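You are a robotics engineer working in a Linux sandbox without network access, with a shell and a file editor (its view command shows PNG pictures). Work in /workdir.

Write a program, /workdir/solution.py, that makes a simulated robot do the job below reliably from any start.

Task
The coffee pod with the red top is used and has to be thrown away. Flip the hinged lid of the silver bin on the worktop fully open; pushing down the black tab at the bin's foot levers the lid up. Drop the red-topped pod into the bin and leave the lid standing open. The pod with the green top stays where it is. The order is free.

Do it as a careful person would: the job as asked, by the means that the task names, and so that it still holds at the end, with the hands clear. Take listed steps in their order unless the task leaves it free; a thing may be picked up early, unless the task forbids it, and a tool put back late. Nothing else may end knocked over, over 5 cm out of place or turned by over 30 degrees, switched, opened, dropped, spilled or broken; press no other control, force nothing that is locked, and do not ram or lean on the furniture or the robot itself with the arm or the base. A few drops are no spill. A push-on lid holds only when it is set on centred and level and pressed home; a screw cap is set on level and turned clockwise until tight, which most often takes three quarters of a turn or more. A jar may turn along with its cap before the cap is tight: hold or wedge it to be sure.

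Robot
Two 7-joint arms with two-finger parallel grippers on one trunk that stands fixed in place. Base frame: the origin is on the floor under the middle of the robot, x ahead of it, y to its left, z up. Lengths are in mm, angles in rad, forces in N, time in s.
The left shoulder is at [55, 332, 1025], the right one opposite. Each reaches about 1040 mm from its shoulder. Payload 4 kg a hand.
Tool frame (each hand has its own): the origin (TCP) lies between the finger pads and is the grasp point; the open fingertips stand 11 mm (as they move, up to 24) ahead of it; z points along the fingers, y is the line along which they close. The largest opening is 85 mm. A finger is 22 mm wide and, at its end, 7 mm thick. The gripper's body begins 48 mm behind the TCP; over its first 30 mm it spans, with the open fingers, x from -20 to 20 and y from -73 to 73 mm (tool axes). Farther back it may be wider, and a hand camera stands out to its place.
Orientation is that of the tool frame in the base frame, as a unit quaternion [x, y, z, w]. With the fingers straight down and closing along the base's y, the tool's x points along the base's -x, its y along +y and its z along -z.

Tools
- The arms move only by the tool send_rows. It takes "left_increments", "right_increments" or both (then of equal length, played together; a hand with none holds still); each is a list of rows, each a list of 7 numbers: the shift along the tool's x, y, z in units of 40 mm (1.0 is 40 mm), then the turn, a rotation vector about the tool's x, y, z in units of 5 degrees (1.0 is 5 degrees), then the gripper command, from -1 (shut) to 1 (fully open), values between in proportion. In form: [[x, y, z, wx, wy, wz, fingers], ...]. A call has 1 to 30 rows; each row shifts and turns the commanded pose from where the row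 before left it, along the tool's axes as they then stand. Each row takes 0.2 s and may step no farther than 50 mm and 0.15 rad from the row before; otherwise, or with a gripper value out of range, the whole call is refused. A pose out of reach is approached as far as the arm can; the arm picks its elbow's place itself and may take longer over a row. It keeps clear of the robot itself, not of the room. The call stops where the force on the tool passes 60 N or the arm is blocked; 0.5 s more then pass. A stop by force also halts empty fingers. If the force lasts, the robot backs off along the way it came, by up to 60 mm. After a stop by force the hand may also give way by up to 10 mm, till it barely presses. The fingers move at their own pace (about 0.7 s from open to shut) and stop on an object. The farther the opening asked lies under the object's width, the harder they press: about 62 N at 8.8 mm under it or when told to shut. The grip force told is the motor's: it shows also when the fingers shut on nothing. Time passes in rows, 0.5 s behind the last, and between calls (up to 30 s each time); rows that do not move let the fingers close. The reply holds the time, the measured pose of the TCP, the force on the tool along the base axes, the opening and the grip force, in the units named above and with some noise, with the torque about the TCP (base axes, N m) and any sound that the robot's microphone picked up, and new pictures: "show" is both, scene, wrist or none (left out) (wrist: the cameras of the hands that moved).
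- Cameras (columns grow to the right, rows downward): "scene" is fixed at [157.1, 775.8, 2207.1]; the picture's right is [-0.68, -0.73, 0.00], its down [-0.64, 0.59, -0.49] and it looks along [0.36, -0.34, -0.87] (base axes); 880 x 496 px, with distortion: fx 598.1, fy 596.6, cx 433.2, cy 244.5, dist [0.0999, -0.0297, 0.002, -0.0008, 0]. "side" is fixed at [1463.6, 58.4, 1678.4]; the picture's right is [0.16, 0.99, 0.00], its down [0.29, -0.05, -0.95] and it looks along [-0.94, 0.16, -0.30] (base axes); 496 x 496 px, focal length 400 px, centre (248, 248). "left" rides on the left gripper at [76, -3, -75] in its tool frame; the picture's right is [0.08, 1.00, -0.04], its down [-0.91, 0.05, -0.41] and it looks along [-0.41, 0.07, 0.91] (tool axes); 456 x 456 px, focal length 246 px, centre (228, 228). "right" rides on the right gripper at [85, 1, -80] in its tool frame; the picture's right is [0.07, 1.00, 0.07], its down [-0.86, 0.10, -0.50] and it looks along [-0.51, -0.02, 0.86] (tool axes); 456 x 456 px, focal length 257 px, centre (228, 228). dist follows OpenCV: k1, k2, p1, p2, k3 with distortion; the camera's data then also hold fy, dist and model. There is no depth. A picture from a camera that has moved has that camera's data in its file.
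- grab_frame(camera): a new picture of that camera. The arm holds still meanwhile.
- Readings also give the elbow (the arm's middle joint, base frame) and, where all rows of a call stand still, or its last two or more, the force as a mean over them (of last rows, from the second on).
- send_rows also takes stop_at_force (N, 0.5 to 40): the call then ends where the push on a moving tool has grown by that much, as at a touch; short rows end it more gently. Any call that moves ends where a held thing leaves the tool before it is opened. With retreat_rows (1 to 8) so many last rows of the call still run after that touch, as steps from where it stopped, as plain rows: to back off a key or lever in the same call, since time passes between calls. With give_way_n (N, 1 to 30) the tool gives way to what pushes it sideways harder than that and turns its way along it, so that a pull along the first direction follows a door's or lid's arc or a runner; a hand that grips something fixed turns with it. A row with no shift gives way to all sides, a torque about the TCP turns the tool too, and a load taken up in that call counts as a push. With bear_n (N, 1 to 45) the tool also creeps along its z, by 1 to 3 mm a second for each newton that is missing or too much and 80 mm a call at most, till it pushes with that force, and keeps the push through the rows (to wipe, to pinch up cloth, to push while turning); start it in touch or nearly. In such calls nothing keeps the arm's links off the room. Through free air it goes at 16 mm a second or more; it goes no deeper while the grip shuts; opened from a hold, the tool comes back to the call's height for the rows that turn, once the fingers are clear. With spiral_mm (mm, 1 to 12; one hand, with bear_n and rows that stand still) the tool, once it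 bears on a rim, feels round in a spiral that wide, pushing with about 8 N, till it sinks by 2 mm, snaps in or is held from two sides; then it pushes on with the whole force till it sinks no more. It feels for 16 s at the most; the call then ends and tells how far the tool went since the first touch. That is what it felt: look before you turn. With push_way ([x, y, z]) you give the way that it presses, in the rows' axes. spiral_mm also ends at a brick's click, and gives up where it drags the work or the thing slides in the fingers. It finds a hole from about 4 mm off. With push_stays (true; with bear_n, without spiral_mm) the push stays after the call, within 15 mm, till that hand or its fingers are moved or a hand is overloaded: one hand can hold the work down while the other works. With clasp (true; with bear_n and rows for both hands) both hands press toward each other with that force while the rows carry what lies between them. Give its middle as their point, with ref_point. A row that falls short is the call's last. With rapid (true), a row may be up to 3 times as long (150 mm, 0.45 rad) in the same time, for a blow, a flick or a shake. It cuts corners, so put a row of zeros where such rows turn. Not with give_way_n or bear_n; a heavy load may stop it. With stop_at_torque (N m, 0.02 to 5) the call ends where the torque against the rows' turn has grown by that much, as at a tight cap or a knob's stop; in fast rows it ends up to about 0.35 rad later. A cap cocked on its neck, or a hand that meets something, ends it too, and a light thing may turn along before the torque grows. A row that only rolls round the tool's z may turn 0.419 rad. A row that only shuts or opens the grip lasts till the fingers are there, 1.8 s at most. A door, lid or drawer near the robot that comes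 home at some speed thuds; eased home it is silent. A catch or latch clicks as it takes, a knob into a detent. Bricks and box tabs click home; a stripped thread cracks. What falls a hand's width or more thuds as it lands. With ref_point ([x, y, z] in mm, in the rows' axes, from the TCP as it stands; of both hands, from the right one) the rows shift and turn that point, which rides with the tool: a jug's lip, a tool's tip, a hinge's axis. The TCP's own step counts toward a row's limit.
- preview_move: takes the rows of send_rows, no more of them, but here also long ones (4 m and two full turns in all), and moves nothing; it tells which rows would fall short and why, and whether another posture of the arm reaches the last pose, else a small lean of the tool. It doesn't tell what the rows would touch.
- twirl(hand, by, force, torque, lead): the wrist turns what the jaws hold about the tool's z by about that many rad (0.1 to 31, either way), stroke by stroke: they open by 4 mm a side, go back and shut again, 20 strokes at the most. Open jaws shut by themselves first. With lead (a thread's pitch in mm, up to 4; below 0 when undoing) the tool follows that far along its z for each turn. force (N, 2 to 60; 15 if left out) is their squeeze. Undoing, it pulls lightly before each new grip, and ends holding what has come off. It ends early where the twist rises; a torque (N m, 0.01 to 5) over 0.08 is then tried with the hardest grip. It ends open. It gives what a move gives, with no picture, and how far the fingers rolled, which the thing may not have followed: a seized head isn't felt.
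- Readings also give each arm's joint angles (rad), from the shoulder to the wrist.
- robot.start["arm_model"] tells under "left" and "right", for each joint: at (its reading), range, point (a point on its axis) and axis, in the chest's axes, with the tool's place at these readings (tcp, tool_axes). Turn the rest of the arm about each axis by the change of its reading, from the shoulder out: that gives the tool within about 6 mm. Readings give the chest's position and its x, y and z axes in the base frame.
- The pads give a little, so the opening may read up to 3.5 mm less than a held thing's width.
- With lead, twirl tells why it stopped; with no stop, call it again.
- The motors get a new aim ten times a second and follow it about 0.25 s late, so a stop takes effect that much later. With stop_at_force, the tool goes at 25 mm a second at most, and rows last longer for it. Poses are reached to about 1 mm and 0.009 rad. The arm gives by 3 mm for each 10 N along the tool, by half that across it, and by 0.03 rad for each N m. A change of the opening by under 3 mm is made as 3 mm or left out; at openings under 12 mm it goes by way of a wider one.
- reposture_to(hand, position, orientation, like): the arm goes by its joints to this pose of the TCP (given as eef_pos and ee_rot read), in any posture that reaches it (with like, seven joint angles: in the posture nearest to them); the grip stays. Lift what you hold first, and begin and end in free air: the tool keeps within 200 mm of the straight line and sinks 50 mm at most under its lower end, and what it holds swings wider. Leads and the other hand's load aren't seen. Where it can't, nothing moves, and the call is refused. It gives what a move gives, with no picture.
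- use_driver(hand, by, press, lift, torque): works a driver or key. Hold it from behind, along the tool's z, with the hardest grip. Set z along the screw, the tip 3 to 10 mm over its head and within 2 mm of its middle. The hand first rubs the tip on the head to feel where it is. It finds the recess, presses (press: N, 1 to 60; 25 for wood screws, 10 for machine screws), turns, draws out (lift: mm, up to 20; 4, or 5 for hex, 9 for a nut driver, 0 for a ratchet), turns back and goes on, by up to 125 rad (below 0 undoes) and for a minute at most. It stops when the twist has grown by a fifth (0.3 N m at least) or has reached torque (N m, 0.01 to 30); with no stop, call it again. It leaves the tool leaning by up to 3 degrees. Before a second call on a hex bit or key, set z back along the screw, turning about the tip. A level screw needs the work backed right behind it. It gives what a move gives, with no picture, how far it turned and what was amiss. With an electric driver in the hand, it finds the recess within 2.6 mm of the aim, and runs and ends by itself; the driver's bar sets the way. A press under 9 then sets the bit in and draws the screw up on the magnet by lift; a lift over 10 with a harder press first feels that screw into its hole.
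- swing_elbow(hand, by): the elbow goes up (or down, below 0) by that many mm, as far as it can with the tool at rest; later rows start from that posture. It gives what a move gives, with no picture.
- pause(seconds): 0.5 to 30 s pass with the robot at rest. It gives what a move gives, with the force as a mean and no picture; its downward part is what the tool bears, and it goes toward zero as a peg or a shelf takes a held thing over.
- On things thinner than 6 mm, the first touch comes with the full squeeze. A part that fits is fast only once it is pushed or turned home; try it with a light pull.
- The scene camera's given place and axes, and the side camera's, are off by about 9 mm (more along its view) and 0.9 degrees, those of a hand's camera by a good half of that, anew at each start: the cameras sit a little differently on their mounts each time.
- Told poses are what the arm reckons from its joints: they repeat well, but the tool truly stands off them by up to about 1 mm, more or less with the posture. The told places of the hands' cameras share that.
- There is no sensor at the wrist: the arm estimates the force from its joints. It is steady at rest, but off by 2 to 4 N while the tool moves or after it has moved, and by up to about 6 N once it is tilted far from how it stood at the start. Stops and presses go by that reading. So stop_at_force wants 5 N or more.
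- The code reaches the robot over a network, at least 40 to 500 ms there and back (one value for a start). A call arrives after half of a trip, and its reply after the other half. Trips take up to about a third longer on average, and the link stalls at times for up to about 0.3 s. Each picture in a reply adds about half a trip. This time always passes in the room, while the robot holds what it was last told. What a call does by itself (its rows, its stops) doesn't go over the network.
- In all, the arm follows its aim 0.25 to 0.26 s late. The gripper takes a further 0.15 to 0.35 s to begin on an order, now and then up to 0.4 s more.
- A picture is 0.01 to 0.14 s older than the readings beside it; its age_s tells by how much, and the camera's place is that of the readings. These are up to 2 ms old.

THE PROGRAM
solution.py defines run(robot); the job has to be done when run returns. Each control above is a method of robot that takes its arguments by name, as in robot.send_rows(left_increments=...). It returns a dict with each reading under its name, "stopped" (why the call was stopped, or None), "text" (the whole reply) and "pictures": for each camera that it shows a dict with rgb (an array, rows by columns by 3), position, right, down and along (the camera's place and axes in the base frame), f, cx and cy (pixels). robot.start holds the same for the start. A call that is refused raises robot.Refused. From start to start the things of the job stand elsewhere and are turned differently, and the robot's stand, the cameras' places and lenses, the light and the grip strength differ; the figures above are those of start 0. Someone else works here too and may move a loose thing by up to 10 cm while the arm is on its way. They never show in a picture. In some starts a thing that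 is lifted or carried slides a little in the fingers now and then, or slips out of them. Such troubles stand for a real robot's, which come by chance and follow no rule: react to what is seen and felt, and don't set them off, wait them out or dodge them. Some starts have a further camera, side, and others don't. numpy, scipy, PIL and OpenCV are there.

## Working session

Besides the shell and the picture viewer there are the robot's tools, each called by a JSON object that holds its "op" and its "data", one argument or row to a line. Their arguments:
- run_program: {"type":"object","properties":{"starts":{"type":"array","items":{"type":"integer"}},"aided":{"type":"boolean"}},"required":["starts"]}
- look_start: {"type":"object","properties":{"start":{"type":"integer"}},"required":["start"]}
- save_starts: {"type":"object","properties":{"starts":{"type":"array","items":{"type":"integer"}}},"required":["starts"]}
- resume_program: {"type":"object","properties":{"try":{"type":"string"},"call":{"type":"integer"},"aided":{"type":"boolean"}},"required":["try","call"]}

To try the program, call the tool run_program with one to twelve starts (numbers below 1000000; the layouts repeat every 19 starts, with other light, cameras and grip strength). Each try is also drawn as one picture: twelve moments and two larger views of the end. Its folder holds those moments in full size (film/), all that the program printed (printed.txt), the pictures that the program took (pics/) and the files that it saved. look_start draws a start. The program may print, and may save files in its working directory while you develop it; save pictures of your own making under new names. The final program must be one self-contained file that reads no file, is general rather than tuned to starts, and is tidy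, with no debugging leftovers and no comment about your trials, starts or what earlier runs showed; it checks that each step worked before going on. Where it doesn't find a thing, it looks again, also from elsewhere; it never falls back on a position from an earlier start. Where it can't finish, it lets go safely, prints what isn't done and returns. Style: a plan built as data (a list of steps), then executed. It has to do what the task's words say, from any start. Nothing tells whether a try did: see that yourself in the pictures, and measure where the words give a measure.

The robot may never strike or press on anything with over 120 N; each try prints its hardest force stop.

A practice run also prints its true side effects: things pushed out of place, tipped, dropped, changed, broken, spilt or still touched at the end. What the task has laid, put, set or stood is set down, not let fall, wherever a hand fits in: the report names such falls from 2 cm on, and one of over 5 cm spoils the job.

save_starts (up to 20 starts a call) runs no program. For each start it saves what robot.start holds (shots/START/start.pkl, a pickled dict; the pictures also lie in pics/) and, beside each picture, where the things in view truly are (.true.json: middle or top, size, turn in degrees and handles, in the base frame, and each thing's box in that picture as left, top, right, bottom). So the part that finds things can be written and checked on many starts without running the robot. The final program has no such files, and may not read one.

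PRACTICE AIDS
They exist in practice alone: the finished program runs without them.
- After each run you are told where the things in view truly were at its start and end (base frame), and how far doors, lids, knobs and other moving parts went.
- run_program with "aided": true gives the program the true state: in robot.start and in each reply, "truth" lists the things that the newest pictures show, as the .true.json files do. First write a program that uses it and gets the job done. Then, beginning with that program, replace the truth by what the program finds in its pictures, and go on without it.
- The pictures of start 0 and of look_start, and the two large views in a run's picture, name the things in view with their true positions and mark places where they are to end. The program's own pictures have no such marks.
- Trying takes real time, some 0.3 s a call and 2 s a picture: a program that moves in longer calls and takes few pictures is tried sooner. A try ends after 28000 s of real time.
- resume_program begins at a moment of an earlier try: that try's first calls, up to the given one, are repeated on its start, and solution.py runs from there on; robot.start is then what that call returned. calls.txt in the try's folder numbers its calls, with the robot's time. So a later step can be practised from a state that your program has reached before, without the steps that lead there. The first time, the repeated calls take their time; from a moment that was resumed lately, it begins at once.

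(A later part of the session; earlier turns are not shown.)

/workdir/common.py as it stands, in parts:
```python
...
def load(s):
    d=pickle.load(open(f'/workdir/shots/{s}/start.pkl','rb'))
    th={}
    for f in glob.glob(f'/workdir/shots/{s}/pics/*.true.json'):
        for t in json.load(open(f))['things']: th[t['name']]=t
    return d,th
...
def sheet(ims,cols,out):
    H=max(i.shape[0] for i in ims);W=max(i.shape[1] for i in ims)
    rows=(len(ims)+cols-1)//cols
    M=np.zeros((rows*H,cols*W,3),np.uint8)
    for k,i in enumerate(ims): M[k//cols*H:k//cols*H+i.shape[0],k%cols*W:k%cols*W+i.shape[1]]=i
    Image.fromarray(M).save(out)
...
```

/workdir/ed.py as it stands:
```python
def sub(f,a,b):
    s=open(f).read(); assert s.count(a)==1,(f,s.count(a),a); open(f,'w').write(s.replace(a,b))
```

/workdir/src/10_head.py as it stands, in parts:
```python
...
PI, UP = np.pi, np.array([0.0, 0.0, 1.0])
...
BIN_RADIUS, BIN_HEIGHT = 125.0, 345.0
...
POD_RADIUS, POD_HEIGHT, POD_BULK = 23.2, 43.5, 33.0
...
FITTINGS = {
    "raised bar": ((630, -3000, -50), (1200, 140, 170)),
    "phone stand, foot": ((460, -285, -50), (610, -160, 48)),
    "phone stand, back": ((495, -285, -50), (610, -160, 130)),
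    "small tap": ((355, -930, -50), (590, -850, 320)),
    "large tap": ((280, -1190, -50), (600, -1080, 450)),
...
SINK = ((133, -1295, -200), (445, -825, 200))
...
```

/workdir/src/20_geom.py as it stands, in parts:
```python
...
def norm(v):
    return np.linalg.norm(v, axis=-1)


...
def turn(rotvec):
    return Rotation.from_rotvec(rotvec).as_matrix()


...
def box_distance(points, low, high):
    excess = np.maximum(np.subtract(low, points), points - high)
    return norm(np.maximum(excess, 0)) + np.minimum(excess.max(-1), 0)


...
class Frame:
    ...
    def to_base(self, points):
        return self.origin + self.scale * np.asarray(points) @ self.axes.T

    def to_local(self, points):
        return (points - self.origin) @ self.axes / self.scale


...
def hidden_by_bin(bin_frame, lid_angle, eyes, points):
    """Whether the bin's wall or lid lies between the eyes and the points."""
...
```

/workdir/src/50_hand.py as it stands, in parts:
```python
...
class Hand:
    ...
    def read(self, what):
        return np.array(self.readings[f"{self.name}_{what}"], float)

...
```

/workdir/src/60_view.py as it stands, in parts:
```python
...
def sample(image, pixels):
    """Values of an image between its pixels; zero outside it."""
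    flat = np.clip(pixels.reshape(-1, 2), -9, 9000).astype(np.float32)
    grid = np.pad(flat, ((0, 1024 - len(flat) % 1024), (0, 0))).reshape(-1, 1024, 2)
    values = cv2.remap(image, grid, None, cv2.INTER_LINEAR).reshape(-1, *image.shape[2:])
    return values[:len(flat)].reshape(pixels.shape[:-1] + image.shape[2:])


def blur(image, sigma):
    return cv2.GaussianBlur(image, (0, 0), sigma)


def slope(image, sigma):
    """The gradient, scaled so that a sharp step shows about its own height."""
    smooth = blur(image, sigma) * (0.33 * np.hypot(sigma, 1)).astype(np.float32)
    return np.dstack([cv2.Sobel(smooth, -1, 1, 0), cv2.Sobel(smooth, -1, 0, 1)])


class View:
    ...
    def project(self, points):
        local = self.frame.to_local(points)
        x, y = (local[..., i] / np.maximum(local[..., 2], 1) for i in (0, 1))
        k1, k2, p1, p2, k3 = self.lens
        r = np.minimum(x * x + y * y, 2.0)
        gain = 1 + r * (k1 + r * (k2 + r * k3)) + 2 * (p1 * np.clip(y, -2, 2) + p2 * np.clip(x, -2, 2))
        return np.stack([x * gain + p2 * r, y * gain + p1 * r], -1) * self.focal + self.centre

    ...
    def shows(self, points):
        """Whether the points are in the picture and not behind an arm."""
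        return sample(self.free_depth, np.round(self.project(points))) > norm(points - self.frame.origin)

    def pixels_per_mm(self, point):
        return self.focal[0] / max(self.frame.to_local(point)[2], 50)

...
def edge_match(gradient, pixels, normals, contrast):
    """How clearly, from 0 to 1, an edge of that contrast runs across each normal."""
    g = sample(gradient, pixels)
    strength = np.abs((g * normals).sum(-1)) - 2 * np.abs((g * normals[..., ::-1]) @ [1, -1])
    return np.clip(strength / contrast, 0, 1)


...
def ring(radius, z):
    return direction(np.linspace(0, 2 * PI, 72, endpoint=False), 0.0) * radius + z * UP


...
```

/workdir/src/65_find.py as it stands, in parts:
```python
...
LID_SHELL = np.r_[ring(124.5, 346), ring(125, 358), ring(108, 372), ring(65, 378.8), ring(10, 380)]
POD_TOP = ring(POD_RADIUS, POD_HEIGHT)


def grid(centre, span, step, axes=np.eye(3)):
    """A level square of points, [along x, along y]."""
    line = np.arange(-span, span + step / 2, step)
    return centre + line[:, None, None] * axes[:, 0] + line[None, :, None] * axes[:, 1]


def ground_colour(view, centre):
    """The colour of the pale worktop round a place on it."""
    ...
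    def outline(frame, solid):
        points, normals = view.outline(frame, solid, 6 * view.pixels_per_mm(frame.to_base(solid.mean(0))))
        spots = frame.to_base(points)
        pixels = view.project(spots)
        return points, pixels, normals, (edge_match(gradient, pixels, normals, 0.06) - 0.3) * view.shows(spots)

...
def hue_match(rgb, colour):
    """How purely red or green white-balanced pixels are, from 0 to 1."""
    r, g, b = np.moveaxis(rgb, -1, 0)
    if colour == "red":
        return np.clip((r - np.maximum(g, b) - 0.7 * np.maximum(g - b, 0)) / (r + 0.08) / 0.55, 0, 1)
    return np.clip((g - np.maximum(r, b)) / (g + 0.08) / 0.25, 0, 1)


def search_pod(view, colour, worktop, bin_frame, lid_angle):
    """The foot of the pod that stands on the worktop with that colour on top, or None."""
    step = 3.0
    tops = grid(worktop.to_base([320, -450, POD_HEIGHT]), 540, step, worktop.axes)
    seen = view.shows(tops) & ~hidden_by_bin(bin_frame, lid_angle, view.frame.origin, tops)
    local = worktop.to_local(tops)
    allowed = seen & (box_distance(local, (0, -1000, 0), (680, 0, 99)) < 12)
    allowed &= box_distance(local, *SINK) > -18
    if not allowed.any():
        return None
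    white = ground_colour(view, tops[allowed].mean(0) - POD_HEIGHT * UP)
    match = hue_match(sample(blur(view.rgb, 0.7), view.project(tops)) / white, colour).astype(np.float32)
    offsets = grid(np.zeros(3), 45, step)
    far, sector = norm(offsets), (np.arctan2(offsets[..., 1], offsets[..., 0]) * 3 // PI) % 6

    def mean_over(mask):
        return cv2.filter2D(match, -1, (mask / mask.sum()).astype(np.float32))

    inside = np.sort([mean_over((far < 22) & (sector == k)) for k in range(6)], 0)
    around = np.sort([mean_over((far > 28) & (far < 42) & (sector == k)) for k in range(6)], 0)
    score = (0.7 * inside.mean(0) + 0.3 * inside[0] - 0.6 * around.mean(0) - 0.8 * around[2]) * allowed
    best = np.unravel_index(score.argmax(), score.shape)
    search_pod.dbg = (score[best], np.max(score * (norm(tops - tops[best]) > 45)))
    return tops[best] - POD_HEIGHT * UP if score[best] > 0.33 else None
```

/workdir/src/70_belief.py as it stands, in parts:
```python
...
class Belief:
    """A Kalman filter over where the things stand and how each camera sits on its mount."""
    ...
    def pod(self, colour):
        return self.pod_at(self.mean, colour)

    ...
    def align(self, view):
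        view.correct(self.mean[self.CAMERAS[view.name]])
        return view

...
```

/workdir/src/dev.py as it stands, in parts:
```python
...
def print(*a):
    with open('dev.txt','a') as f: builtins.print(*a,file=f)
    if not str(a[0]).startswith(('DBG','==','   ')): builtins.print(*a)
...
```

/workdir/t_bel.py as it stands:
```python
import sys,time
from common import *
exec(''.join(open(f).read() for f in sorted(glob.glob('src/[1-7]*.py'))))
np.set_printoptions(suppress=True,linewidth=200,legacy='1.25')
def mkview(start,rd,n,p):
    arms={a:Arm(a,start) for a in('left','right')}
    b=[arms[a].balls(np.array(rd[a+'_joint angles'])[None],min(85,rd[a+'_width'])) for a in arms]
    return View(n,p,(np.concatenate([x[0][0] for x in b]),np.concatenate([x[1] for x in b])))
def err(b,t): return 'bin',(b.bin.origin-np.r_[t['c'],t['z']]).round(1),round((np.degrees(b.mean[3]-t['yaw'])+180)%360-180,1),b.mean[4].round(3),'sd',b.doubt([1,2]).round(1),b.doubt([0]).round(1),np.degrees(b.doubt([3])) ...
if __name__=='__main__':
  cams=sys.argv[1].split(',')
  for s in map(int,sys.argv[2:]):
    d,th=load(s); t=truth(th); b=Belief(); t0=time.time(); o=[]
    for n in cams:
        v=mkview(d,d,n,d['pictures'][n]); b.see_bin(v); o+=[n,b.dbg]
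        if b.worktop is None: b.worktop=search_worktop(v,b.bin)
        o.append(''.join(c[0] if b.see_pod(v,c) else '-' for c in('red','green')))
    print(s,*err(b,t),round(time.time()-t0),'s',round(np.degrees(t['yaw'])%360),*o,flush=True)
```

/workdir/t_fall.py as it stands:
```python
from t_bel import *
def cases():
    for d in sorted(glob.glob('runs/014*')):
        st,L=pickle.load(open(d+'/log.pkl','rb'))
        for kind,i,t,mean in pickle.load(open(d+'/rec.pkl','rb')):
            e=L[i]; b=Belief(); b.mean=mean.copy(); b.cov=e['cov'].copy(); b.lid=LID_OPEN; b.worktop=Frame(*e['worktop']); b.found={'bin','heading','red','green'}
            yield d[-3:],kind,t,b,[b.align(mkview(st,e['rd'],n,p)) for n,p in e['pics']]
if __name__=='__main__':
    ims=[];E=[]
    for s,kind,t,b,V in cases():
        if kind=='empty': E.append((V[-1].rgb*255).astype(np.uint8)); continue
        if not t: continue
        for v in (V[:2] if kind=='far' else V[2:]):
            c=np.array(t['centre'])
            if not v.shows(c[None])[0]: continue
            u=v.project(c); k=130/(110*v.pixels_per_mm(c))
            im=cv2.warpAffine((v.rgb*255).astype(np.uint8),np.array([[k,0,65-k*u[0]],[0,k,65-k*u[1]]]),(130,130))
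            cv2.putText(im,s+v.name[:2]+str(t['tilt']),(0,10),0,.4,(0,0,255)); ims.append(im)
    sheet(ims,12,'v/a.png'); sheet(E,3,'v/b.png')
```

View /workdir/v/a.png

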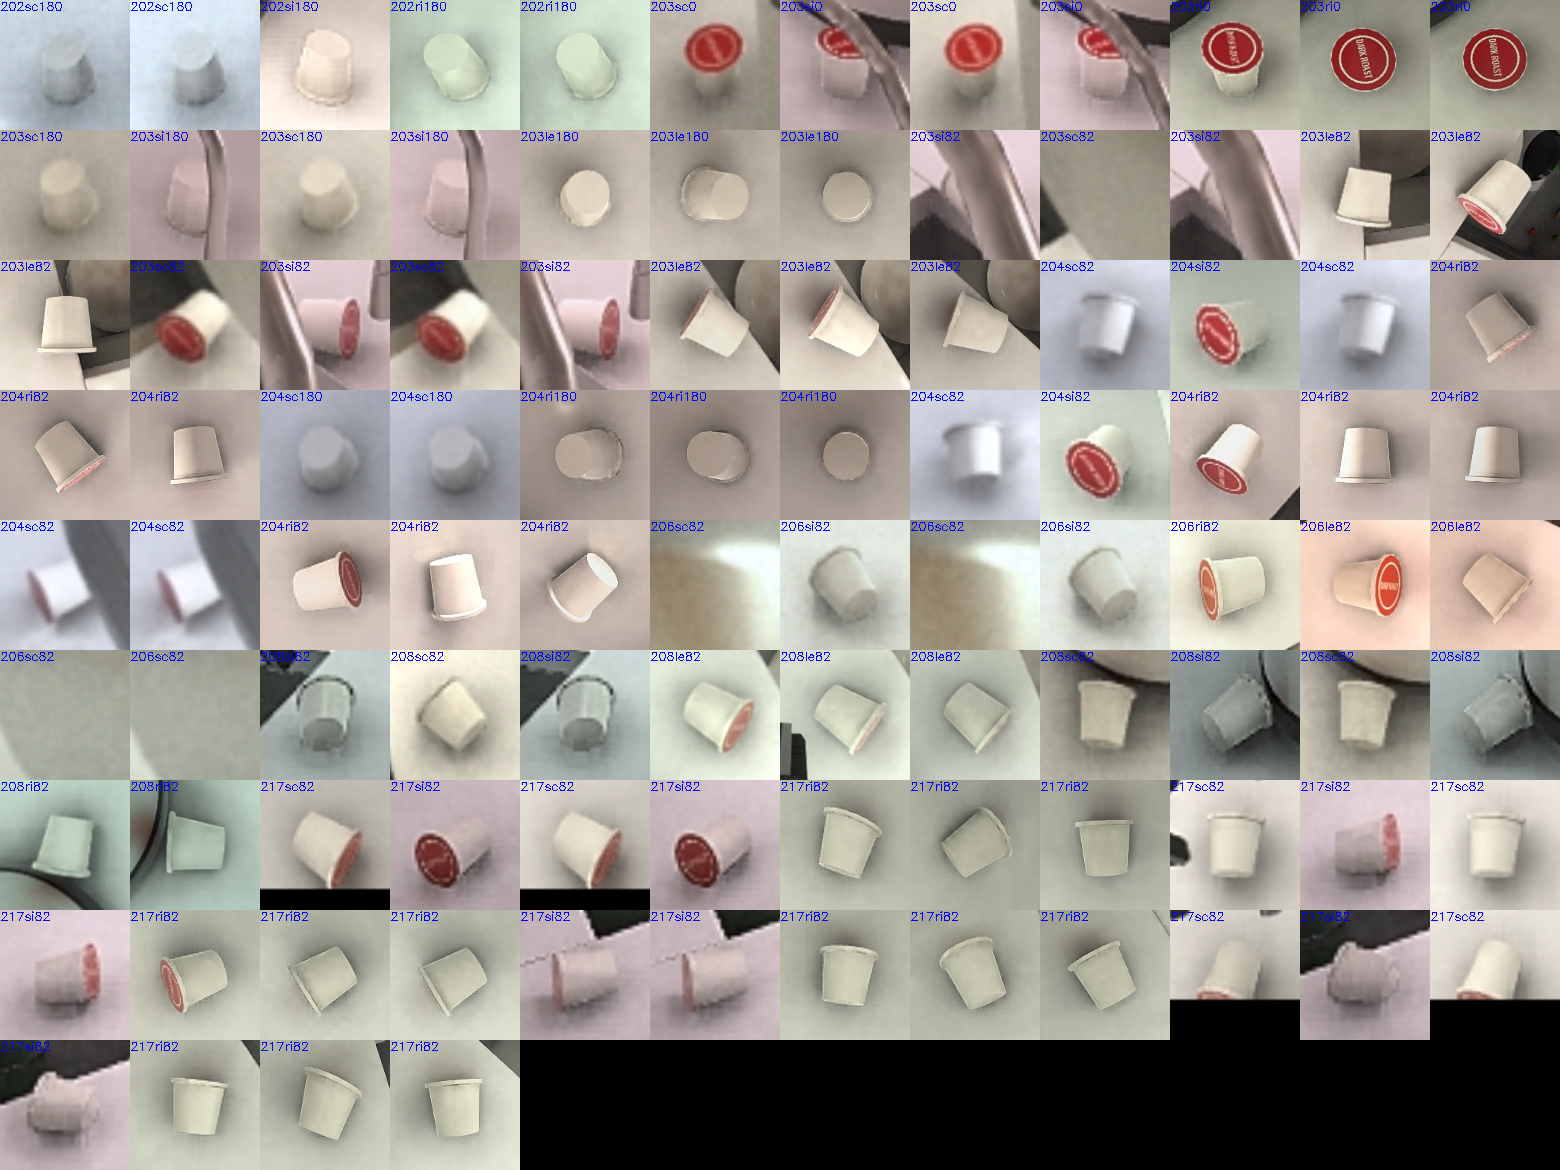

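View /workdir/v/b.png

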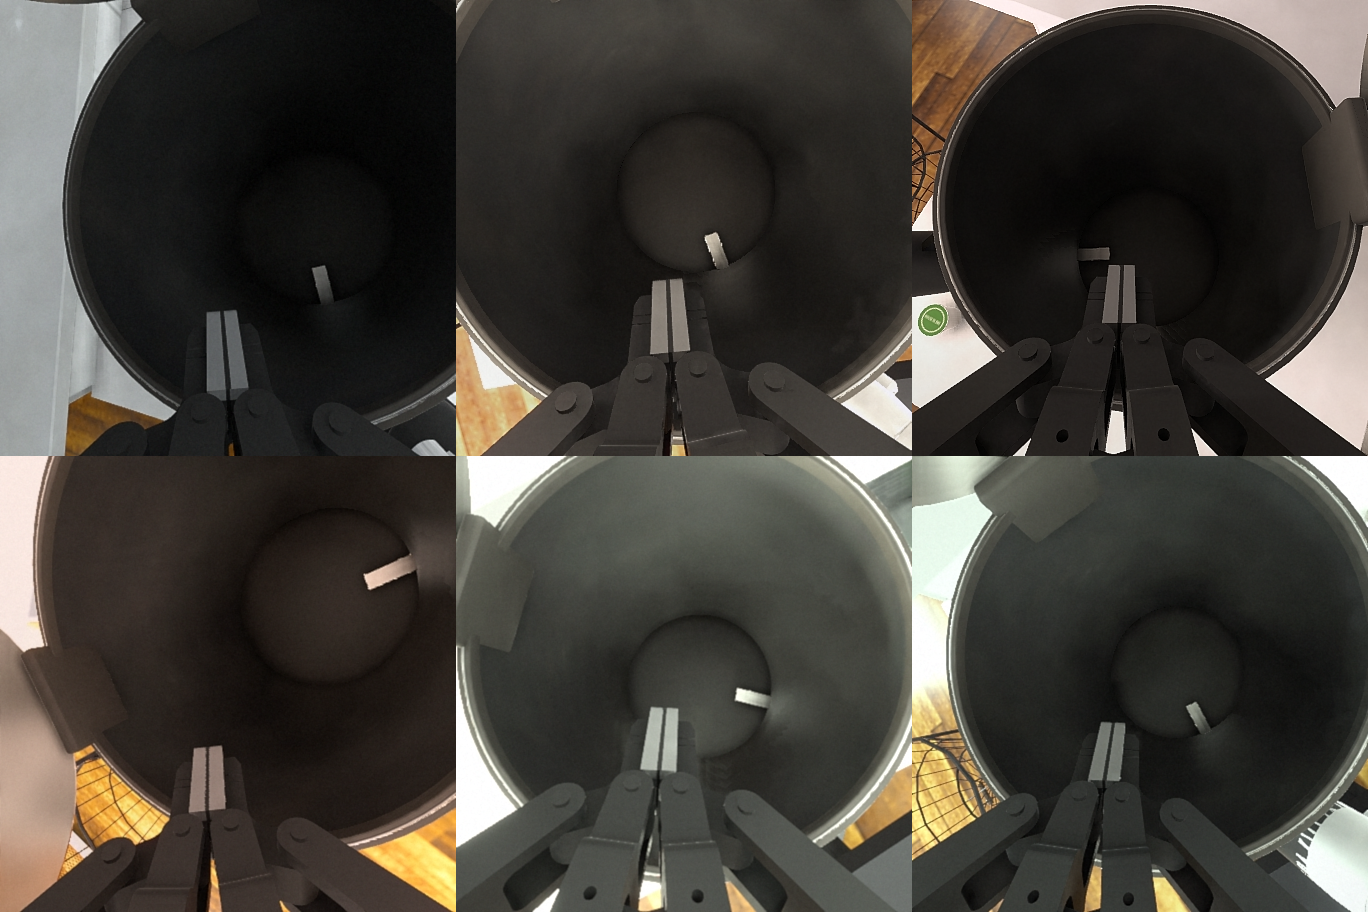

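```bash
cd /workdir && python - <<'E'
from ed import sub
sub('src/65_find.py','''POD_TOP = ring(POD_RADIUS, POD_HEIGHT)
''','''POD_TOP = ring(POD_RADIUS, POD_HEIGHT)
POD_CUP = np.r_[ring(17.3, -POD_HEIGHT / 2), ring(22.0, POD_HEIGHT / 2)]
# The cup upside down, and on its side with its top facing every way.
FALLEN_PODS = [POD_CUP * [1, 1, -1] + POD_HEIGHT / 2 * UP] + [
    POD_CUP @ (turn(heading * UP) @ turn([0, 1.43, 0])).T + 20 * UP for heading in np.arange(24) * PI / 12]
''')
sub('src/65_find.py','''def search_pod(view, colour, worktop, bin_frame, lid_angle):
    """The foot of the pod that stands on the worktop with that colour on top, or None."""
    step = 3.0
    tops = grid(worktop.to_base([320, -450, POD_HEIGHT]), 540, step, worktop.axes)
    seen = view.shows(tops) & ~hidden_by_bin(bin_frame, lid_angle, view.frame.origin, tops)
    local = worktop.to_local(tops)
    allowed = seen & (box_distance(local, (0, -1000, 0), (680, 0, 99)) < 12)
    allowed &= box_distance(local, *SINK) > -18
''','''def over_worktop(worktop, height, step):
    """A grid of points at that height, and which of them have worktop under them."""
    points = grid(worktop.to_base([320, -450, height]), 540, step, worktop.axes)
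    local = worktop.to_local(points)
    return points, (box_distance(local, (0, -1000, 0), (630, 0, 99)) < 12) & (box_distance(local, *SINK) > -18)


def search_pod(view, colour, worktop, bin_frame, lid_angle):
    """The foot of the pod that stands on the worktop with that colour on top, or None."""
    step = 3.0
    tops, allowed = over_worktop(worktop, POD_HEIGHT, step)
    allowed &= view.shows(tops) & ~hidden_by_bin(bin_frame, lid_angle, view.frame.origin, tops)
''')
open('src/65_find.py','a').write('''def search_fallen_pod(views, worktop, bin_frame, lid_angle, others):
    """The place of a pod that has fallen over, away from the other pods' places, or None."""
    def in_sight(view, points):
        return view.shows(points) & ~hidden_by_bin(bin_frame, lid_angle, view.frame.origin, points)

    def roundness(view, gradient):
        """How much of a pod-sized lump shows round each of the middles."""
        pixels, spokes = view.project(middles), ring(1, 0)[::6, :2]
        size = view.focal[0] / np.maximum(view.frame.to_local(middles)[:, 2, None, None], 50)
        edges = [edge_match(gradient, pixels[:, None] + radius * size * spokes, spokes, 0.03)
                 for radius in range(18, 33, 2)]
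        return (np.max(edges, 0).mean(1) - 0.3) * in_sight(view, middles)

    def likeness(solid, foot):
        """The best score of the solid's outline near that foot, and where it has it."""
        feet, score = grid(foot, 10, 2).reshape(-1, 1, 3), 0.0
        for view, gradient in zip(views, gradients):
            points, normals = view.outline(Frame(foot, np.eye(3)), solid, 5 * view.pixels_per_mm(foot))
            match = edge_match(gradient, view.project(feet + points), normals, 0.03) - 0.3
            score = score + (match * in_sight(view, foot + points)).sum(1) / max(len(points), 1)
        return score.max(), feet[score.argmax(), 0]

    gradients = [slope(np.sqrt(view.grey), 1.0) for view in views]
    middles, allowed = over_worktop(worktop, POD_HEIGHT / 2, 5.0)
    allowed &= norm(middles - bin_frame.origin) > BIN_RADIUS + 8
    for place in others:
        allowed &= norm(middles - place) > 45
    middles = middles[allowed]
    promise, found = sum(map(roundness, views, gradients)), []
    for _ in range(6):
        middle = middles[promise.argmax()]
        promise[norm(middles - middle) < 15] = -np.inf
        found += [likeness(solid, middle - POD_HEIGHT / 2 * UP) for solid in FALLEN_PODS]
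    score, foot = max(found, key=lambda match: match[0])
    search_fallen_pod.dbg = (score, foot, max([s for s, f in found if norm(f - foot) > 30], default=0))
    return foot if score > 0.3 else None


def pod_shows_in_bin(view, bin_frame, lid_angle):
    """Whether something pale, and wider than the pedal's lever, lies on the bin's dark floor."""
    step = 2.0
    local = grid(45 * UP, 110, step)
    points = bin_frame.to_base(local)
    seen = (norm(local[..., :2]) < 110) & view.shows(points)
    seen &= ~hidden_by_bin(bin_frame, lid_angle, view.frame.origin, points)
    if seen.mean() < 0.1:
        return False
    shade = np.log(sample(blur(view.rgb.max(2), 0.8), view.project(points)) + 0.03)
    shade[~seen] = np.median(shade[seen])
    narrow, wide = (cv2.morphologyEx(shade, cv2.MORPH_OPEN, cv2.getStructuringElement(cv2.MORPH_ELLIPSE, (n, n)))
                    for n in (15, 33))
    pod_shows_in_bin.dbg = (narrow - wide).max(), seen.mean()
    return (narrow - wide).max() > 0.3


''')
E
tail -c 2200 src/65_find.py | head -5; grep -n -B3 "^def search_fallen" src/65_find.py
cat > t_fall2.py <<'E'
from t_fall import *
for s,kind,t,b,V in cases():
    if s not in sys.argv[1:]: continue
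    if kind=='empty':
        pod_shows_in_bin(V[-1],b.bin,b.lid); print(s,'empty',pod_shows_in_bin.dbg); continue
    if not t: continue
    c=np.array(t['centre']); o=[]; t0=time.time()
    for vs in ((V[:1],V[:2]) if kind=='far' else (V[2:],V)):
        search_fallen_pod(vs,b.worktop,b.bin,b.lid,[b.pod('green').origin]); sc,f,rv=search_fallen_pod.dbg
        o.append(f"{''.join(str(int(v.shows(c[None])[0] and not hidden_by_bin(b.bin,b.lid,v.frame.origin,c[None])[0])) for v in vs)} {sc:.2f}/{rv:.2f} err {norm((f-c)[:2]):.0f} {b.worktop.to_local(f)[:2].round() if norm((f-c)[:2])>15 else ''}")
    print(s,kind,t['tilt'],' | '.join(o),[v.name for v in V if search_pod(v,'red',b.worktop,b.bin,b.lid) is not None],round(time.time()-t0,1),flush=True)
E
export OMP_NUM_THREADS=1; (python t_fall2.py 202 203 204 > /tmp/a &  python t_fall2.py 206 208 217 > /tmp/b; wait); cat /tmp/a /tmp/b
```

```text
1) - 0.3) * in_sight(view, middles)

    def likeness(solid, foot):
        """The best score of the solid's outline near that foot, and where it has it."""
        feet, score = grid(foot, 10, 2).reshape(-1, 1, 3), 0.0
182-    return tops[best] - POD_HEIGHT * UP if score[best] > 0.33 else None
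183-
184-
185:def search_fallen_pod(views, worktop, bin_frame, lid_angle, others):
202 empty (0.71569467, 0.7682006330654979)
202 far 180 1 0.34/0.34 err 432 [ 175. -157.] | 10 0.62/0.49 err 593 [230.  19.] [] 1.0
202 far 180 1 0.39/0.37 err 28 [ 328. -565.] | 11 0.52/0.47 err 3  [] 0.9
202 near 180 1 0.42/0.31 err 2  | 101 0.48/0.39 err 0  [] 1.2
202 near 180 1 0.49/0.14 err 0  | 111 0.60/0.49 err 1  [] 1.2
203 empty (0.5993581, 0.7677948218488759)
203 far 0 1 0.43/0.29 err 10  | 11 0.53/0.26 err 10  ['scene', 'side'] 0.9
203 far 0 1 0.36/0.32 err 10  | 11 0.53/0.46 err 11  ['scene', 'side'] 0.9
203 near 0 1 0.40/0.17 err 2  | 111 0.56/0.39 err 2  ['scene', 'side', 'right'] 1.2
203 near 0 1 0.50/0.22 err 2  | 111 0.67/0.00 err 3  ['scene', 'side', 'right'] 1.2
203 close 0 1 0.47/0.16 err 6  | 111 0.60/-0.09 err 3  ['scene', 'side', 'right'] 1.2
203 far 180 1 0.31/0.29 err 301 [  437. -1000.] | 11 0.51/0.37 err 3  [] 1.0
203 far 180 1 0.39/0.31 err 160 [ 369. -850.] | 11 0.46/0.41 err 519 [  -3. -404.] [] 0.9
203 near 180 1 0.60/0.29 err 2  | 111 0.97/0.30 err 4  [] 1.2
203 near 180 1 0.60/0.26 err 1  | 111 0.69/0.38 err 1  [] 1.1
203 close 180 1 0.56/0.22 err 1  | 111 0.54/0.40 err 1  [] 1.2
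203 far 82 0 0.34/0.34 err 180 [ 365. -848.] | 01 0.40/0.37 err 852 [381.  10.] [] 0.9
203 far 82 0 0.39/0.33 err 272 [ 439. -924.] | 01 0.45/0.38 err 466 [  -3. -395.] ['left'] 0.9
203 near 82 1 0.62/0.22 err 2  | 011 0.87/0.44 err 1  [] 1.2
203 near 82 1 0.55/0.22 err 0  | 011 0.81/0.44 err 0  [] 1.2
203 close 82 1 0.50/0.24 err 2  | 011 0.74/0.48 err 2  [] 1.2
203 far 82 1 0.50/0.33 err 2  | 11 0.85/0.38 err 1  ['scene'] 0.9
203 far 82 1 0.51/0.40 err 2  | 11 0.99/0.29 err 2  ['scene'] 0.9
203 near 82 1 0.48/0.35 err 1  | 111 1.26/0.35 err 2  ['scene'] 1.1
203 near 82 1 0.43/0.27 err 1  | 111 1.20/0.33 err 1  ['scene'] 1.2
203 close 82 1 0.39/0.16 err 1  | 011 0.89/0.39 err 1  ['scene'] 1.2
204 empty (0.78072906, 0.6334713091469848)
204 far 82 1 0.39/0.35 err 4  | 11 0.58/0.02 err 2  ['side', 'right'] 1.0
204 far 82 1 0.41/0.39 err 735 [441.  20.] | 10 0.55/0.41 err 2  ['side'] 1.0
204 near 82 1 0.54/0.33 err 3  | 111 0.96/0.56 err 2  ['side'] 1.2
204 near 82 1 0.59/0.08 err 2  | 111 1.00/0.39 err 1  ['side'] 1.2
204 close 82 1 0.56/0.20 err 0  | 111 1.01/0.36 err 2  ['side'] 1.2
204 far 180 1 0.40/0.30 err 688 [441.  20.] | 10 0.39/0.35 err 697 [295.  21.] [] 1.0
204 far 180 1 0.40/0.28 err 688 [441.  20.] | 10 0.43/0.40 err 694 [528.  16.] [] 1.0
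204 near 180 1 0.50/0.29 err 1  | 111 0.78/0.39 err 1  [] 1.2
204 near 180 1 0.57/0.24 err 0  | 101 0.74/0.40 err 2  [] 1.2
204 close 180 1 0.46/0.09 err 2  | 111 0.52/0.36 err 0  [] 1.2
204 far 82 0 0.41/0.39 err 757 [335.  21.] | 00 0.56/0.42 err 476 [ 326. -262.] [] 1.0
204 far 82 1 0.39/0.36 err 777 [441.  20.] | 11 0.50/0.39 err 14  ['side'] 0.9
204 near 82 1 0.47/0.44 err 4  | 111 0.82/0.10 err 1  ['side'] 1.2
204 near 82 1 0.48/0.24 err 2  | 111 0.86/0.29 err 2  ['side'] 1.2
204 close 82 1 0.44/0.14 err 1  | 111 0.89/0.33 err 1  ['side'] 1.2
204 far 82 1 0.50/0.31 err 6  | 10 0.60/0.50 err 434 [ 326. -262.] [] 1.0
204 far 82 1 0.50/0.36 err 5  | 10 0.59/0.36 err 6  [] 0.9
204 near 82 1 0.49/0.24 err 1  | 111 0.93/0.40 err 2  [] 1.1
204 near 82 1 0.43/0.30 err 2  | 101 0.79/0.29 err 3  [] 1.1
204 close 82 1 0.48/0.13 err 4  | 111 0.86/0.30 err 3  [] 1.1
206 empty (0.83159316, 0.7682006330654979)
206 far 82 0 0.33/0.28 err 643 [  -6. -125.] | 01 0.48/0.37 err 616 [ 520. -238.] [] 1.0
206 far 82 0 0.29/0.28 err 207 [ 361. -822.] | 01 0.45/0.39 err 616 [ 521. -239.] [] 0.9
206 near 82 1 0.51/0.15 err 4  | 011 0.69/0.45 err 4  [] 1.2
206 near 82 1 0.40/0.29 err 3  | 011 0.54/0.44 err 1  [] 1.2
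206 close 82 1 0.38/0.15 err 0  | 011 0.58/0.43 err 5  [] 1.2
206 far 82 0 0.34/0.32 err 851 [  -6. -123.] | 00 0.49/0.37 err 708 [ 521. -239.] [] 0.9
206 far 82 0 0.43/0.32 err 152 [ 429. -825.] | 00 0.49/0.39 err 707 [ 524. -242.] [] 1.0
208 empty (0.5661174, 0.6422368314260206)
208 far 82 0 0.44/0.43 err 304 [ -17. -604.] | 01 0.45/0.45 err 246 [   1. -807.] [] 0.9
208 far 82 1 0.46/0.38 err 4  | 11 0.60/0.55 err 1  [] 0.9
208 near 82 1 0.55/0.27 err 3  | 111 1.23/0.52 err 2  [] 1.1
208 near 82 1 0.39/0.16 err 2  | 111 0.90/0.44 err 1  [] 1.1
208 close 82 1 0.41/0.27 err 2  | 111 0.91/0.28 err 2  [] 1.1
208 far 82 1 0.62/0.36 err 2  | 11 1.01/0.46 err 2  [] 0.9
208 far 82 1 0.59/0.44 err 2  | 11 0.84/0.58 err 2  [] 0.8
208 near 82 1 0.57/0.41 err 2  | 111 1.27/0.41 err 2  [] 1.1
208 near 82 1 0.42/0.06 err 1  | 111 1.06/0.46 err 1  [] 1.1
217 empty (0.6244103, 0.7613018423829234)
217 far 82 1 0.40/0.40 err 9  | 11 0.60/0.36 err 3  ['side'] 0.9
217 far 82 1 0.40/0.38 err 644 [471.  14.] | 11 0.58/0.48 err 3  ['side'] 0.8
217 near 82 1 0.53/0.26 err 2  | 111 1.09/0.63 err 1  ['side'] 1.1
217 near 82 1 0.41/0.04 err 2  | 111 0.93/0.42 err 1  ['side'] 1.1
217 close 82 1 0.43/0.03 err 1  | 111 1.02/0.43 err 1  ['side'] 1.2
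217 far 82 1 0.40/0.40 err 670 [471.  13.] | 11 0.75/0.35 err 0  [] 0.9
217 far 82 1 0.43/0.40 err 6  | 11 0.76/0.39 err 0  [] 1.0
217 near 82 1 0.59/0.30 err 2  | 111 1.22/0.35 err 2  [] 1.2
217 near 82 1 0.41/0.25 err 3  | 111 1.23/0.42 err 2  [] 1.2
217 close 82 1 0.35/0.02 err 3  | 111 1.10/0.30 err 2  [] 1.2
217 far 82 0 0.39/0.39 err 782 [301.  11.] | 01 0.47/0.41 err 235 [ 272. -850.] [] 1.0
217 far 82 0 0.42/0.41 err 765 [471.  15.] | 01 0.43/0.42 err 102 [ 436. -840.] [] 0.9
217 near 82 1 0.51/0.19 err 2  | 011 0.63/0.39 err 2  [] 1.2
217 near 82 1 0.44/0.17 err 1  | 011 0.44/0.40 err 1  [] 1.2
217 close 82 1 0.30/0.18 err 0  | 011 0.41/0.40 err 630 [ -14. -365.] [] 1.2
217 far 82 1 0.45/0.42 err 773 [383.   9.] | 11 0.47/0.42 err 33 [ 432. -737.] [] 0.9
217 far 82 1 0.44/0.40 err 773 [383.   9.] | 11 0.59/0.48 err 27 [ 434. -748.] [] 1.0
217 near 82 1 0.56/0.19 err 0  | 111 0.93/0.60 err 3  [] 1.2
217 near 82 1 0.56/0.24 err 1  | 111 0.79/0.31 err 2  [] 1.2
217 close 82 1 0.59/0.24 err 1  | 111 0.68/0.40 err 1  [] 1.2
```

```bash
cd /workdir && python - <<'E'
from ed import sub
s=open('src/65_find.py').read()
i=s.index('def search_fallen_pod'); j=s.index('def pod_shows_in_bin')
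s=s[:i]+'''def search_fallen_pod(views, worktop, bin_frame, lid_angle, others):
    """The likeliest place of a red pod that has fallen over, away from those other places, and how well it fits.

    Its pale cup stands out from the soft shadow round it.
    """
    def in_sight(view, points):
        return view.shows(points) & ~hidden_by_bin(bin_frame, lid_angle, view.frame.origin, points)

    def edges_of(view):
        tint = blur(view.rgb, 0.5) / ground_colour(view, bin_frame.origin)
        pale = tint.mean(2) + 0.8 * np.clip(2 * hue_match(tint, "red") - 0.4, 0, 1) * (tint[..., 0] > 0.45)
        return -slope(pale, 0.9) * (cv2.dilate(pale, np.ones((5, 5))) > 0.55)[..., None]

    def fit(edges, pixels, normals):
        return edge_match(edges, pixels, normals, 0.05) * ((sample(edges, pixels) * normals).sum(-1) > 0) - 0.25

    def roundness(view, edges):
        """How much of a pod-sized lump shows round each of the middles."""
        pixels, spokes = view.project(middles)[:, None], ring(1, 0)[::6, :2]
        size = view.focal[0] / np.maximum(view.frame.to_local(middles)[:, 2, None, None], 50)
        rings = [fit(edges, pixels + radius * size * spokes, spokes) for radius in range(18, 33, 2)]
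        return np.max(rings, 0).mean(1) * in_sight(view, middles)

    def likeness(solid, foot):
        """The best score of the solid's outline near that foot, and where it has it."""
        feet, score = grid(foot, 10, 2).reshape(-1, 1, 3), 0.0
        for view, edges in zip(views, all_edges):
            points, normals = view.outline(Frame(foot, np.eye(3)), solid, 5 * view.pixels_per_mm(foot))
            match = fit(edges, view.project(feet + points), normals) * in_sight(view, foot + points)
            score = score + match.sum(1) / max(len(points), 1)
        return score.max(), feet[score.argmax(), 0]

    all_edges = [edges_of(view) for view in views]
    middles, allowed = over_worktop(worktop, POD_HEIGHT / 2, 5.0)
    middles = middles[allowed]
    gaps = [norm(middles - place) - 35 for place in others] + [norm(middles - bin_frame.origin) - BIN_RADIUS]
    gaps += [box_distance(worktop.to_local(middles), *box) for box in FITTINGS.values()]
    middles = middles[np.min(gaps, 0) > 10]
    promise, found = sum(map(roundness, views, all_edges)), []
    for _ in range(6):
        middle = middles[promise.argmax()]
        promise[norm(middles - middle) < 15] = -np.inf
        found += [likeness(solid, middle - POD_HEIGHT / 2 * UP) for solid in FALLEN_PODS]
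    score, foot = max(found, key=lambda match: match[0])
    search_fallen_pod.dbg = (score, foot, max([s for s, f in found if norm(f - foot) > 30], default=0))
    return foot, score


'''+s[j:]
open('src/65_find.py','w').write(s)
E
export OMP_NUM_THREADS=1; (python t_fall2.py 202 203 204 > /tmp/a &  python t_fall2.py 206 208 217 > /tmp/b; wait); cat /tmp/a /tmp/b | grep far | cut -c1-110;  cat /tmp/a /tmp/b | grep "near\|close" | awk '{printf "%s(%s) ", $5,$7}'
```

```text
202 far 180 1 0.27/0.24 err 495 [  65. -135.] | 10 0.18/0.15 err 519 [354. -53.] [] 1.2
202 far 180 1 0.29/0.24 err 494 [  63. -136.] | 11 0.22/0.18 err 409 [ 609. -301.] [] 1.2
203 far 0 1 0.47/0.19 err 17 [ 310. -621.] | 11 0.38/0.20 err 13  ['scene', 'side'] 1.3
203 far 0 1 0.45/0.18 err 27 [ 299. -624.] | 11 0.44/0.19 err 14  ['scene', 'side'] 1.1
203 far 180 1 0.30/0.19 err 7  | 11 0.43/0.29 err 496 [ -20. -922.] [] 1.3
203 far 180 1 0.25/0.18 err 177 [ 259. -764.] | 11 0.42/0.31 err 497 [ -20. -924.] [] 1.1
203 far 82 0 0.19/0.16 err 195 [ 273. -645.] | 01 0.44/0.30 err 232 [ -20. -924.] [] 1.2
203 far 82 0 0.27/0.22 err 464 [  45. -378.] | 01 0.43/0.29 err 232 [ -20. -924.] ['left'] 1.2
203 far 82 1 0.67/0.15 err 1  | 11 1.04/0.18 err 2  ['scene'] 1.1
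203 far 82 1 0.71/0.16 err 3  | 11 1.12/0.17 err 2  ['scene'] 1.2
204 far 82 1 0.48/0.32 err 681 [234. -28.] | 11 0.63/0.48 err 4  ['side', 'right'] 1.2
204 far 82 1 0.47/0.27 err 679 [234. -30.] | 10 0.58/0.47 err 5  ['side'] 1.2
204 far 180 1 0.46/0.32 err 662 [233. -30.] | 10 0.28/0.23 err 735 [  2. -55.] [] 1.2
204 far 180 1 0.45/0.21 err 662 [233. -29.] | 10 0.45/0.12 err 662 [233. -29.] [] 1.2
204 far 82 0 0.49/0.18 err 705 [232. -26.] | 00 0.31/0.28 err 705 [232. -26.] [] 1.2
204 far 82 1 0.48/0.35 err 701 [234. -30.] | 11 0.55/0.48 err 3  ['side'] 1.1
204 far 82 1 0.48/0.45 err 646 [233. -28.] | 10 0.45/0.28 err 9  [] 1.1
204 far 82 1 0.48/0.47 err 2  | 10 0.47/0.45 err 649 [230. -24.] [] 1.1
206 far 82 0 0.31/0.19 err 233 [  36. -935.] | 01 0.26/0.22 err 146 [ 312. -719.] [] 1.2
206 far 82 0 0.24/0.20 err 515 [  86. -236.] | 01 0.34/0.24 err 252 [ 116. -991.] [] 1.2
206 far 82 0 0.21/0.21 err 119 [ 362. -809.] | 00 0.32/0.23 err 195 [ 124. -983.] [] 1.3
206 far 82 0 0.28/0.22 err 719 [  83. -232.] | 00 0.31/0.28 err 200 [ 120. -987.] [] 1.2
208 far 82 0 0.26/0.25 err 588 [ 607. -302.] | 01 0.32/0.12 err 10  [] 1.2
208 far 82 1 0.28/0.24 err 3  | 11 0.24/0.23 err 757 [ 85. -21.] [] 1.2
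208 far 82 1 0.67/0.20 err 2  | 11 1.02/0.11 err 2  [] 1.1
208 far 82 1 0.64/0.22 err 2  | 11 0.82/0.09 err 2  [] 1.1
217 far 82 1 0.57/0.21 err 3  | 11 0.58/0.38 err 3  ['side'] 1.2
217 far 82 1 0.53/0.26 err 2  | 11 0.55/0.42 err 3  ['side'] 1.1
217 far 82 1 0.33/0.23 err 7  | 11 0.48/0.23 err 415 [  40. -385.] [] 1.2
217 far 82 1 0.33/0.26 err 2  | 11 0.49/0.26 err 415 [  40. -385.] [] 1.2
217 far 82 0 0.26/0.20 err 849 [ 35. -30.] | 01 0.49/0.33 err 576 [  40. -384.] [] 1.1
217 far 82 0 0.24/0.24 err 849 [ 35. -30.] | 01 0.40/0.30 err 577 [  41. -382.] [] 1.1
217 far 82 1 0.26/0.23 err 825 [ 33. -30.] | 11 0.44/0.33 err 533 [  39. -383.] [] 1.2
217 far 82 1 0.30/0.26 err 4  | 11 0.49/0.43 err 4  [] 1.1
0.42/0.15(1) 0.55/0.09(0) 0.43/0.00(6) 0.30/0.12(6) 0.26/0.13(7) 0.66/0.21(2) 0.55/0.19(1) 0.61/0.28(1) 0.69/0.21(2) 0.67/0.14(0) 0.59/0.26(2) 0.59/0.11(2) 0.55/0.24(1) 0.44/0.07(1) 0.56/0.21(2) 0.69/0.16(0) 0.61/0.09(1) 0.55/0.28(1) 0.62/0.23(0) 0.68/0.12(1) 0.48/0.25(3) 0.46/0.15(2) 0.49/0.10(1) 0.64/0.18(1) 0.54/0.24(4) 0.56/0.23(4) 0.46/0.24(3) 0.42/0.17(2) 0.35/0.14(0) 0.53/0.23(2) 0.45/0.06(2) 0.47/0.06(1) 0.62/0.20(1) 0.45/0.10(1) 0.61/0.16(2) 0.41/0.03(3) 0.40/0.06(1) 0.62/0.11(1) 0.41/0.11(3) 0.34/0.05(3) 0.57/0.14(2) 0.50/0.07(1) 0.41/0.17(1) 0.63/0.18(0) 0.61/0.23(1) 0.60/0.17(1) 
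```

```bash
cd /workdir && cat > t_neg.py <<'E'
from t_bel import *
ims=[]
for d in sys.argv[2:]:
    st,L=pickle.load(open(d+'/log.pkl','rb')); o=[]
    for i,e in enumerate(L[:-1]):
        b=Belief(); b.mean=L[i+1]['mean'].copy(); W=Frame(*L[-1]['worktop'])
        for n,p in e['pics']:
            if n in('left','right'):
                v=b.align(mkview(st,e['rd'],n,p)); f,sc=search_fallen_pod([v],W,b.bin,e['lid'],[b.pod(c).origin for c in b.PODS])
                o.append(f'{sc:.2f}'+(str(W.to_local(f)[:2].round()) if sc>.2 else ''))
                if sc>.2:
                    im=(v.rgb*255).astype(np.uint8); cv2.circle(im,tuple(v.project(f+20*UP).astype(int)),int(40*v.pixels_per_mm(f)),(255,0,255)); ims.append(im)
    print(d[-3:],*o,flush=True)
if ims: sheet(ims,4,sys.argv[1])
E
export OMP_NUM_THREADS=1; (python t_neg.py v/a.png runs/013_start19[0-4] runs/013_start207 > /tmp/a &  python t_neg.py v/b.png runs/013_start19[6-9] runs/013_start200 > /tmp/b; wait); cat /tmp/a /tmp/b
```

```text
190 0.22[  -8. -372.] 0.00 0.30[  23. -781.] 0.20 0.12 0.00 0.00 0.06 0.02
191 0.26[ 29. -17.] 0.23[  62. -734.] 0.21[ 600. -298.] 0.19 0.14 0.00 0.19 0.09 0.25[388. -54.]
192 0.27[ 10. -32.] 0.00 0.25[  31. -504.] 0.14 0.00 0.14 0.25[ 470. -838.] 0.22[ 285. -813.]
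193 0.13 0.09 0.29[  -8. -293.] 0.17 0.15 0.21[ 117. -932.] 0.19 0.36[  -6. -258.]
194 0.23[-17. -29.] 0.13 0.25[  15. -443.] 0.20 0.10 0.19 0.00 0.27[ 528. -399.] 0.21[ 114. -812.]
207 0.18 0.20[  11. -875.] 0.23[ 590. -634.] 0.49[ 610. -299.] 0.39[313.  18.] 0.00 0.36[310. -16.] 0.15 0.21[-20. -51.]
196 0.18 0.18 0.36[ 260. -759.] 0.32[418.   5.] 0.09 0.00 0.09 0.11 0.35[ 633. -738.]
197 0.28[42. -9.] 0.12 0.23[ 128. -930.] 0.21[ 193. -740.] 0.26[  77. -780.] 0.47[  27. -855.] 0.22[   1. -373.] 0.07 0.50[266.   9.] 0.33[ 613. -299.]
198 0.21[  3. -38.] 0.25[  16. -849.] 0.43[ 310. -770.] 0.44[ 422. -987.] 0.28[ 440. -830.] 0.00 0.10 0.29[  -7. -578.]
199 0.00 0.20 0.29[ 222. -785.] 0.16 0.33[ 432. -988.] 0.00 0.23[ -21. -898.] 0.30[ 491. -762.]
200 0.25[ 27. -17.] 0.21[ 141. -667.] 0.30[ 608. -316.] 0.10 0.00 0.09 0.14 0.34[ 613. -781.]
```

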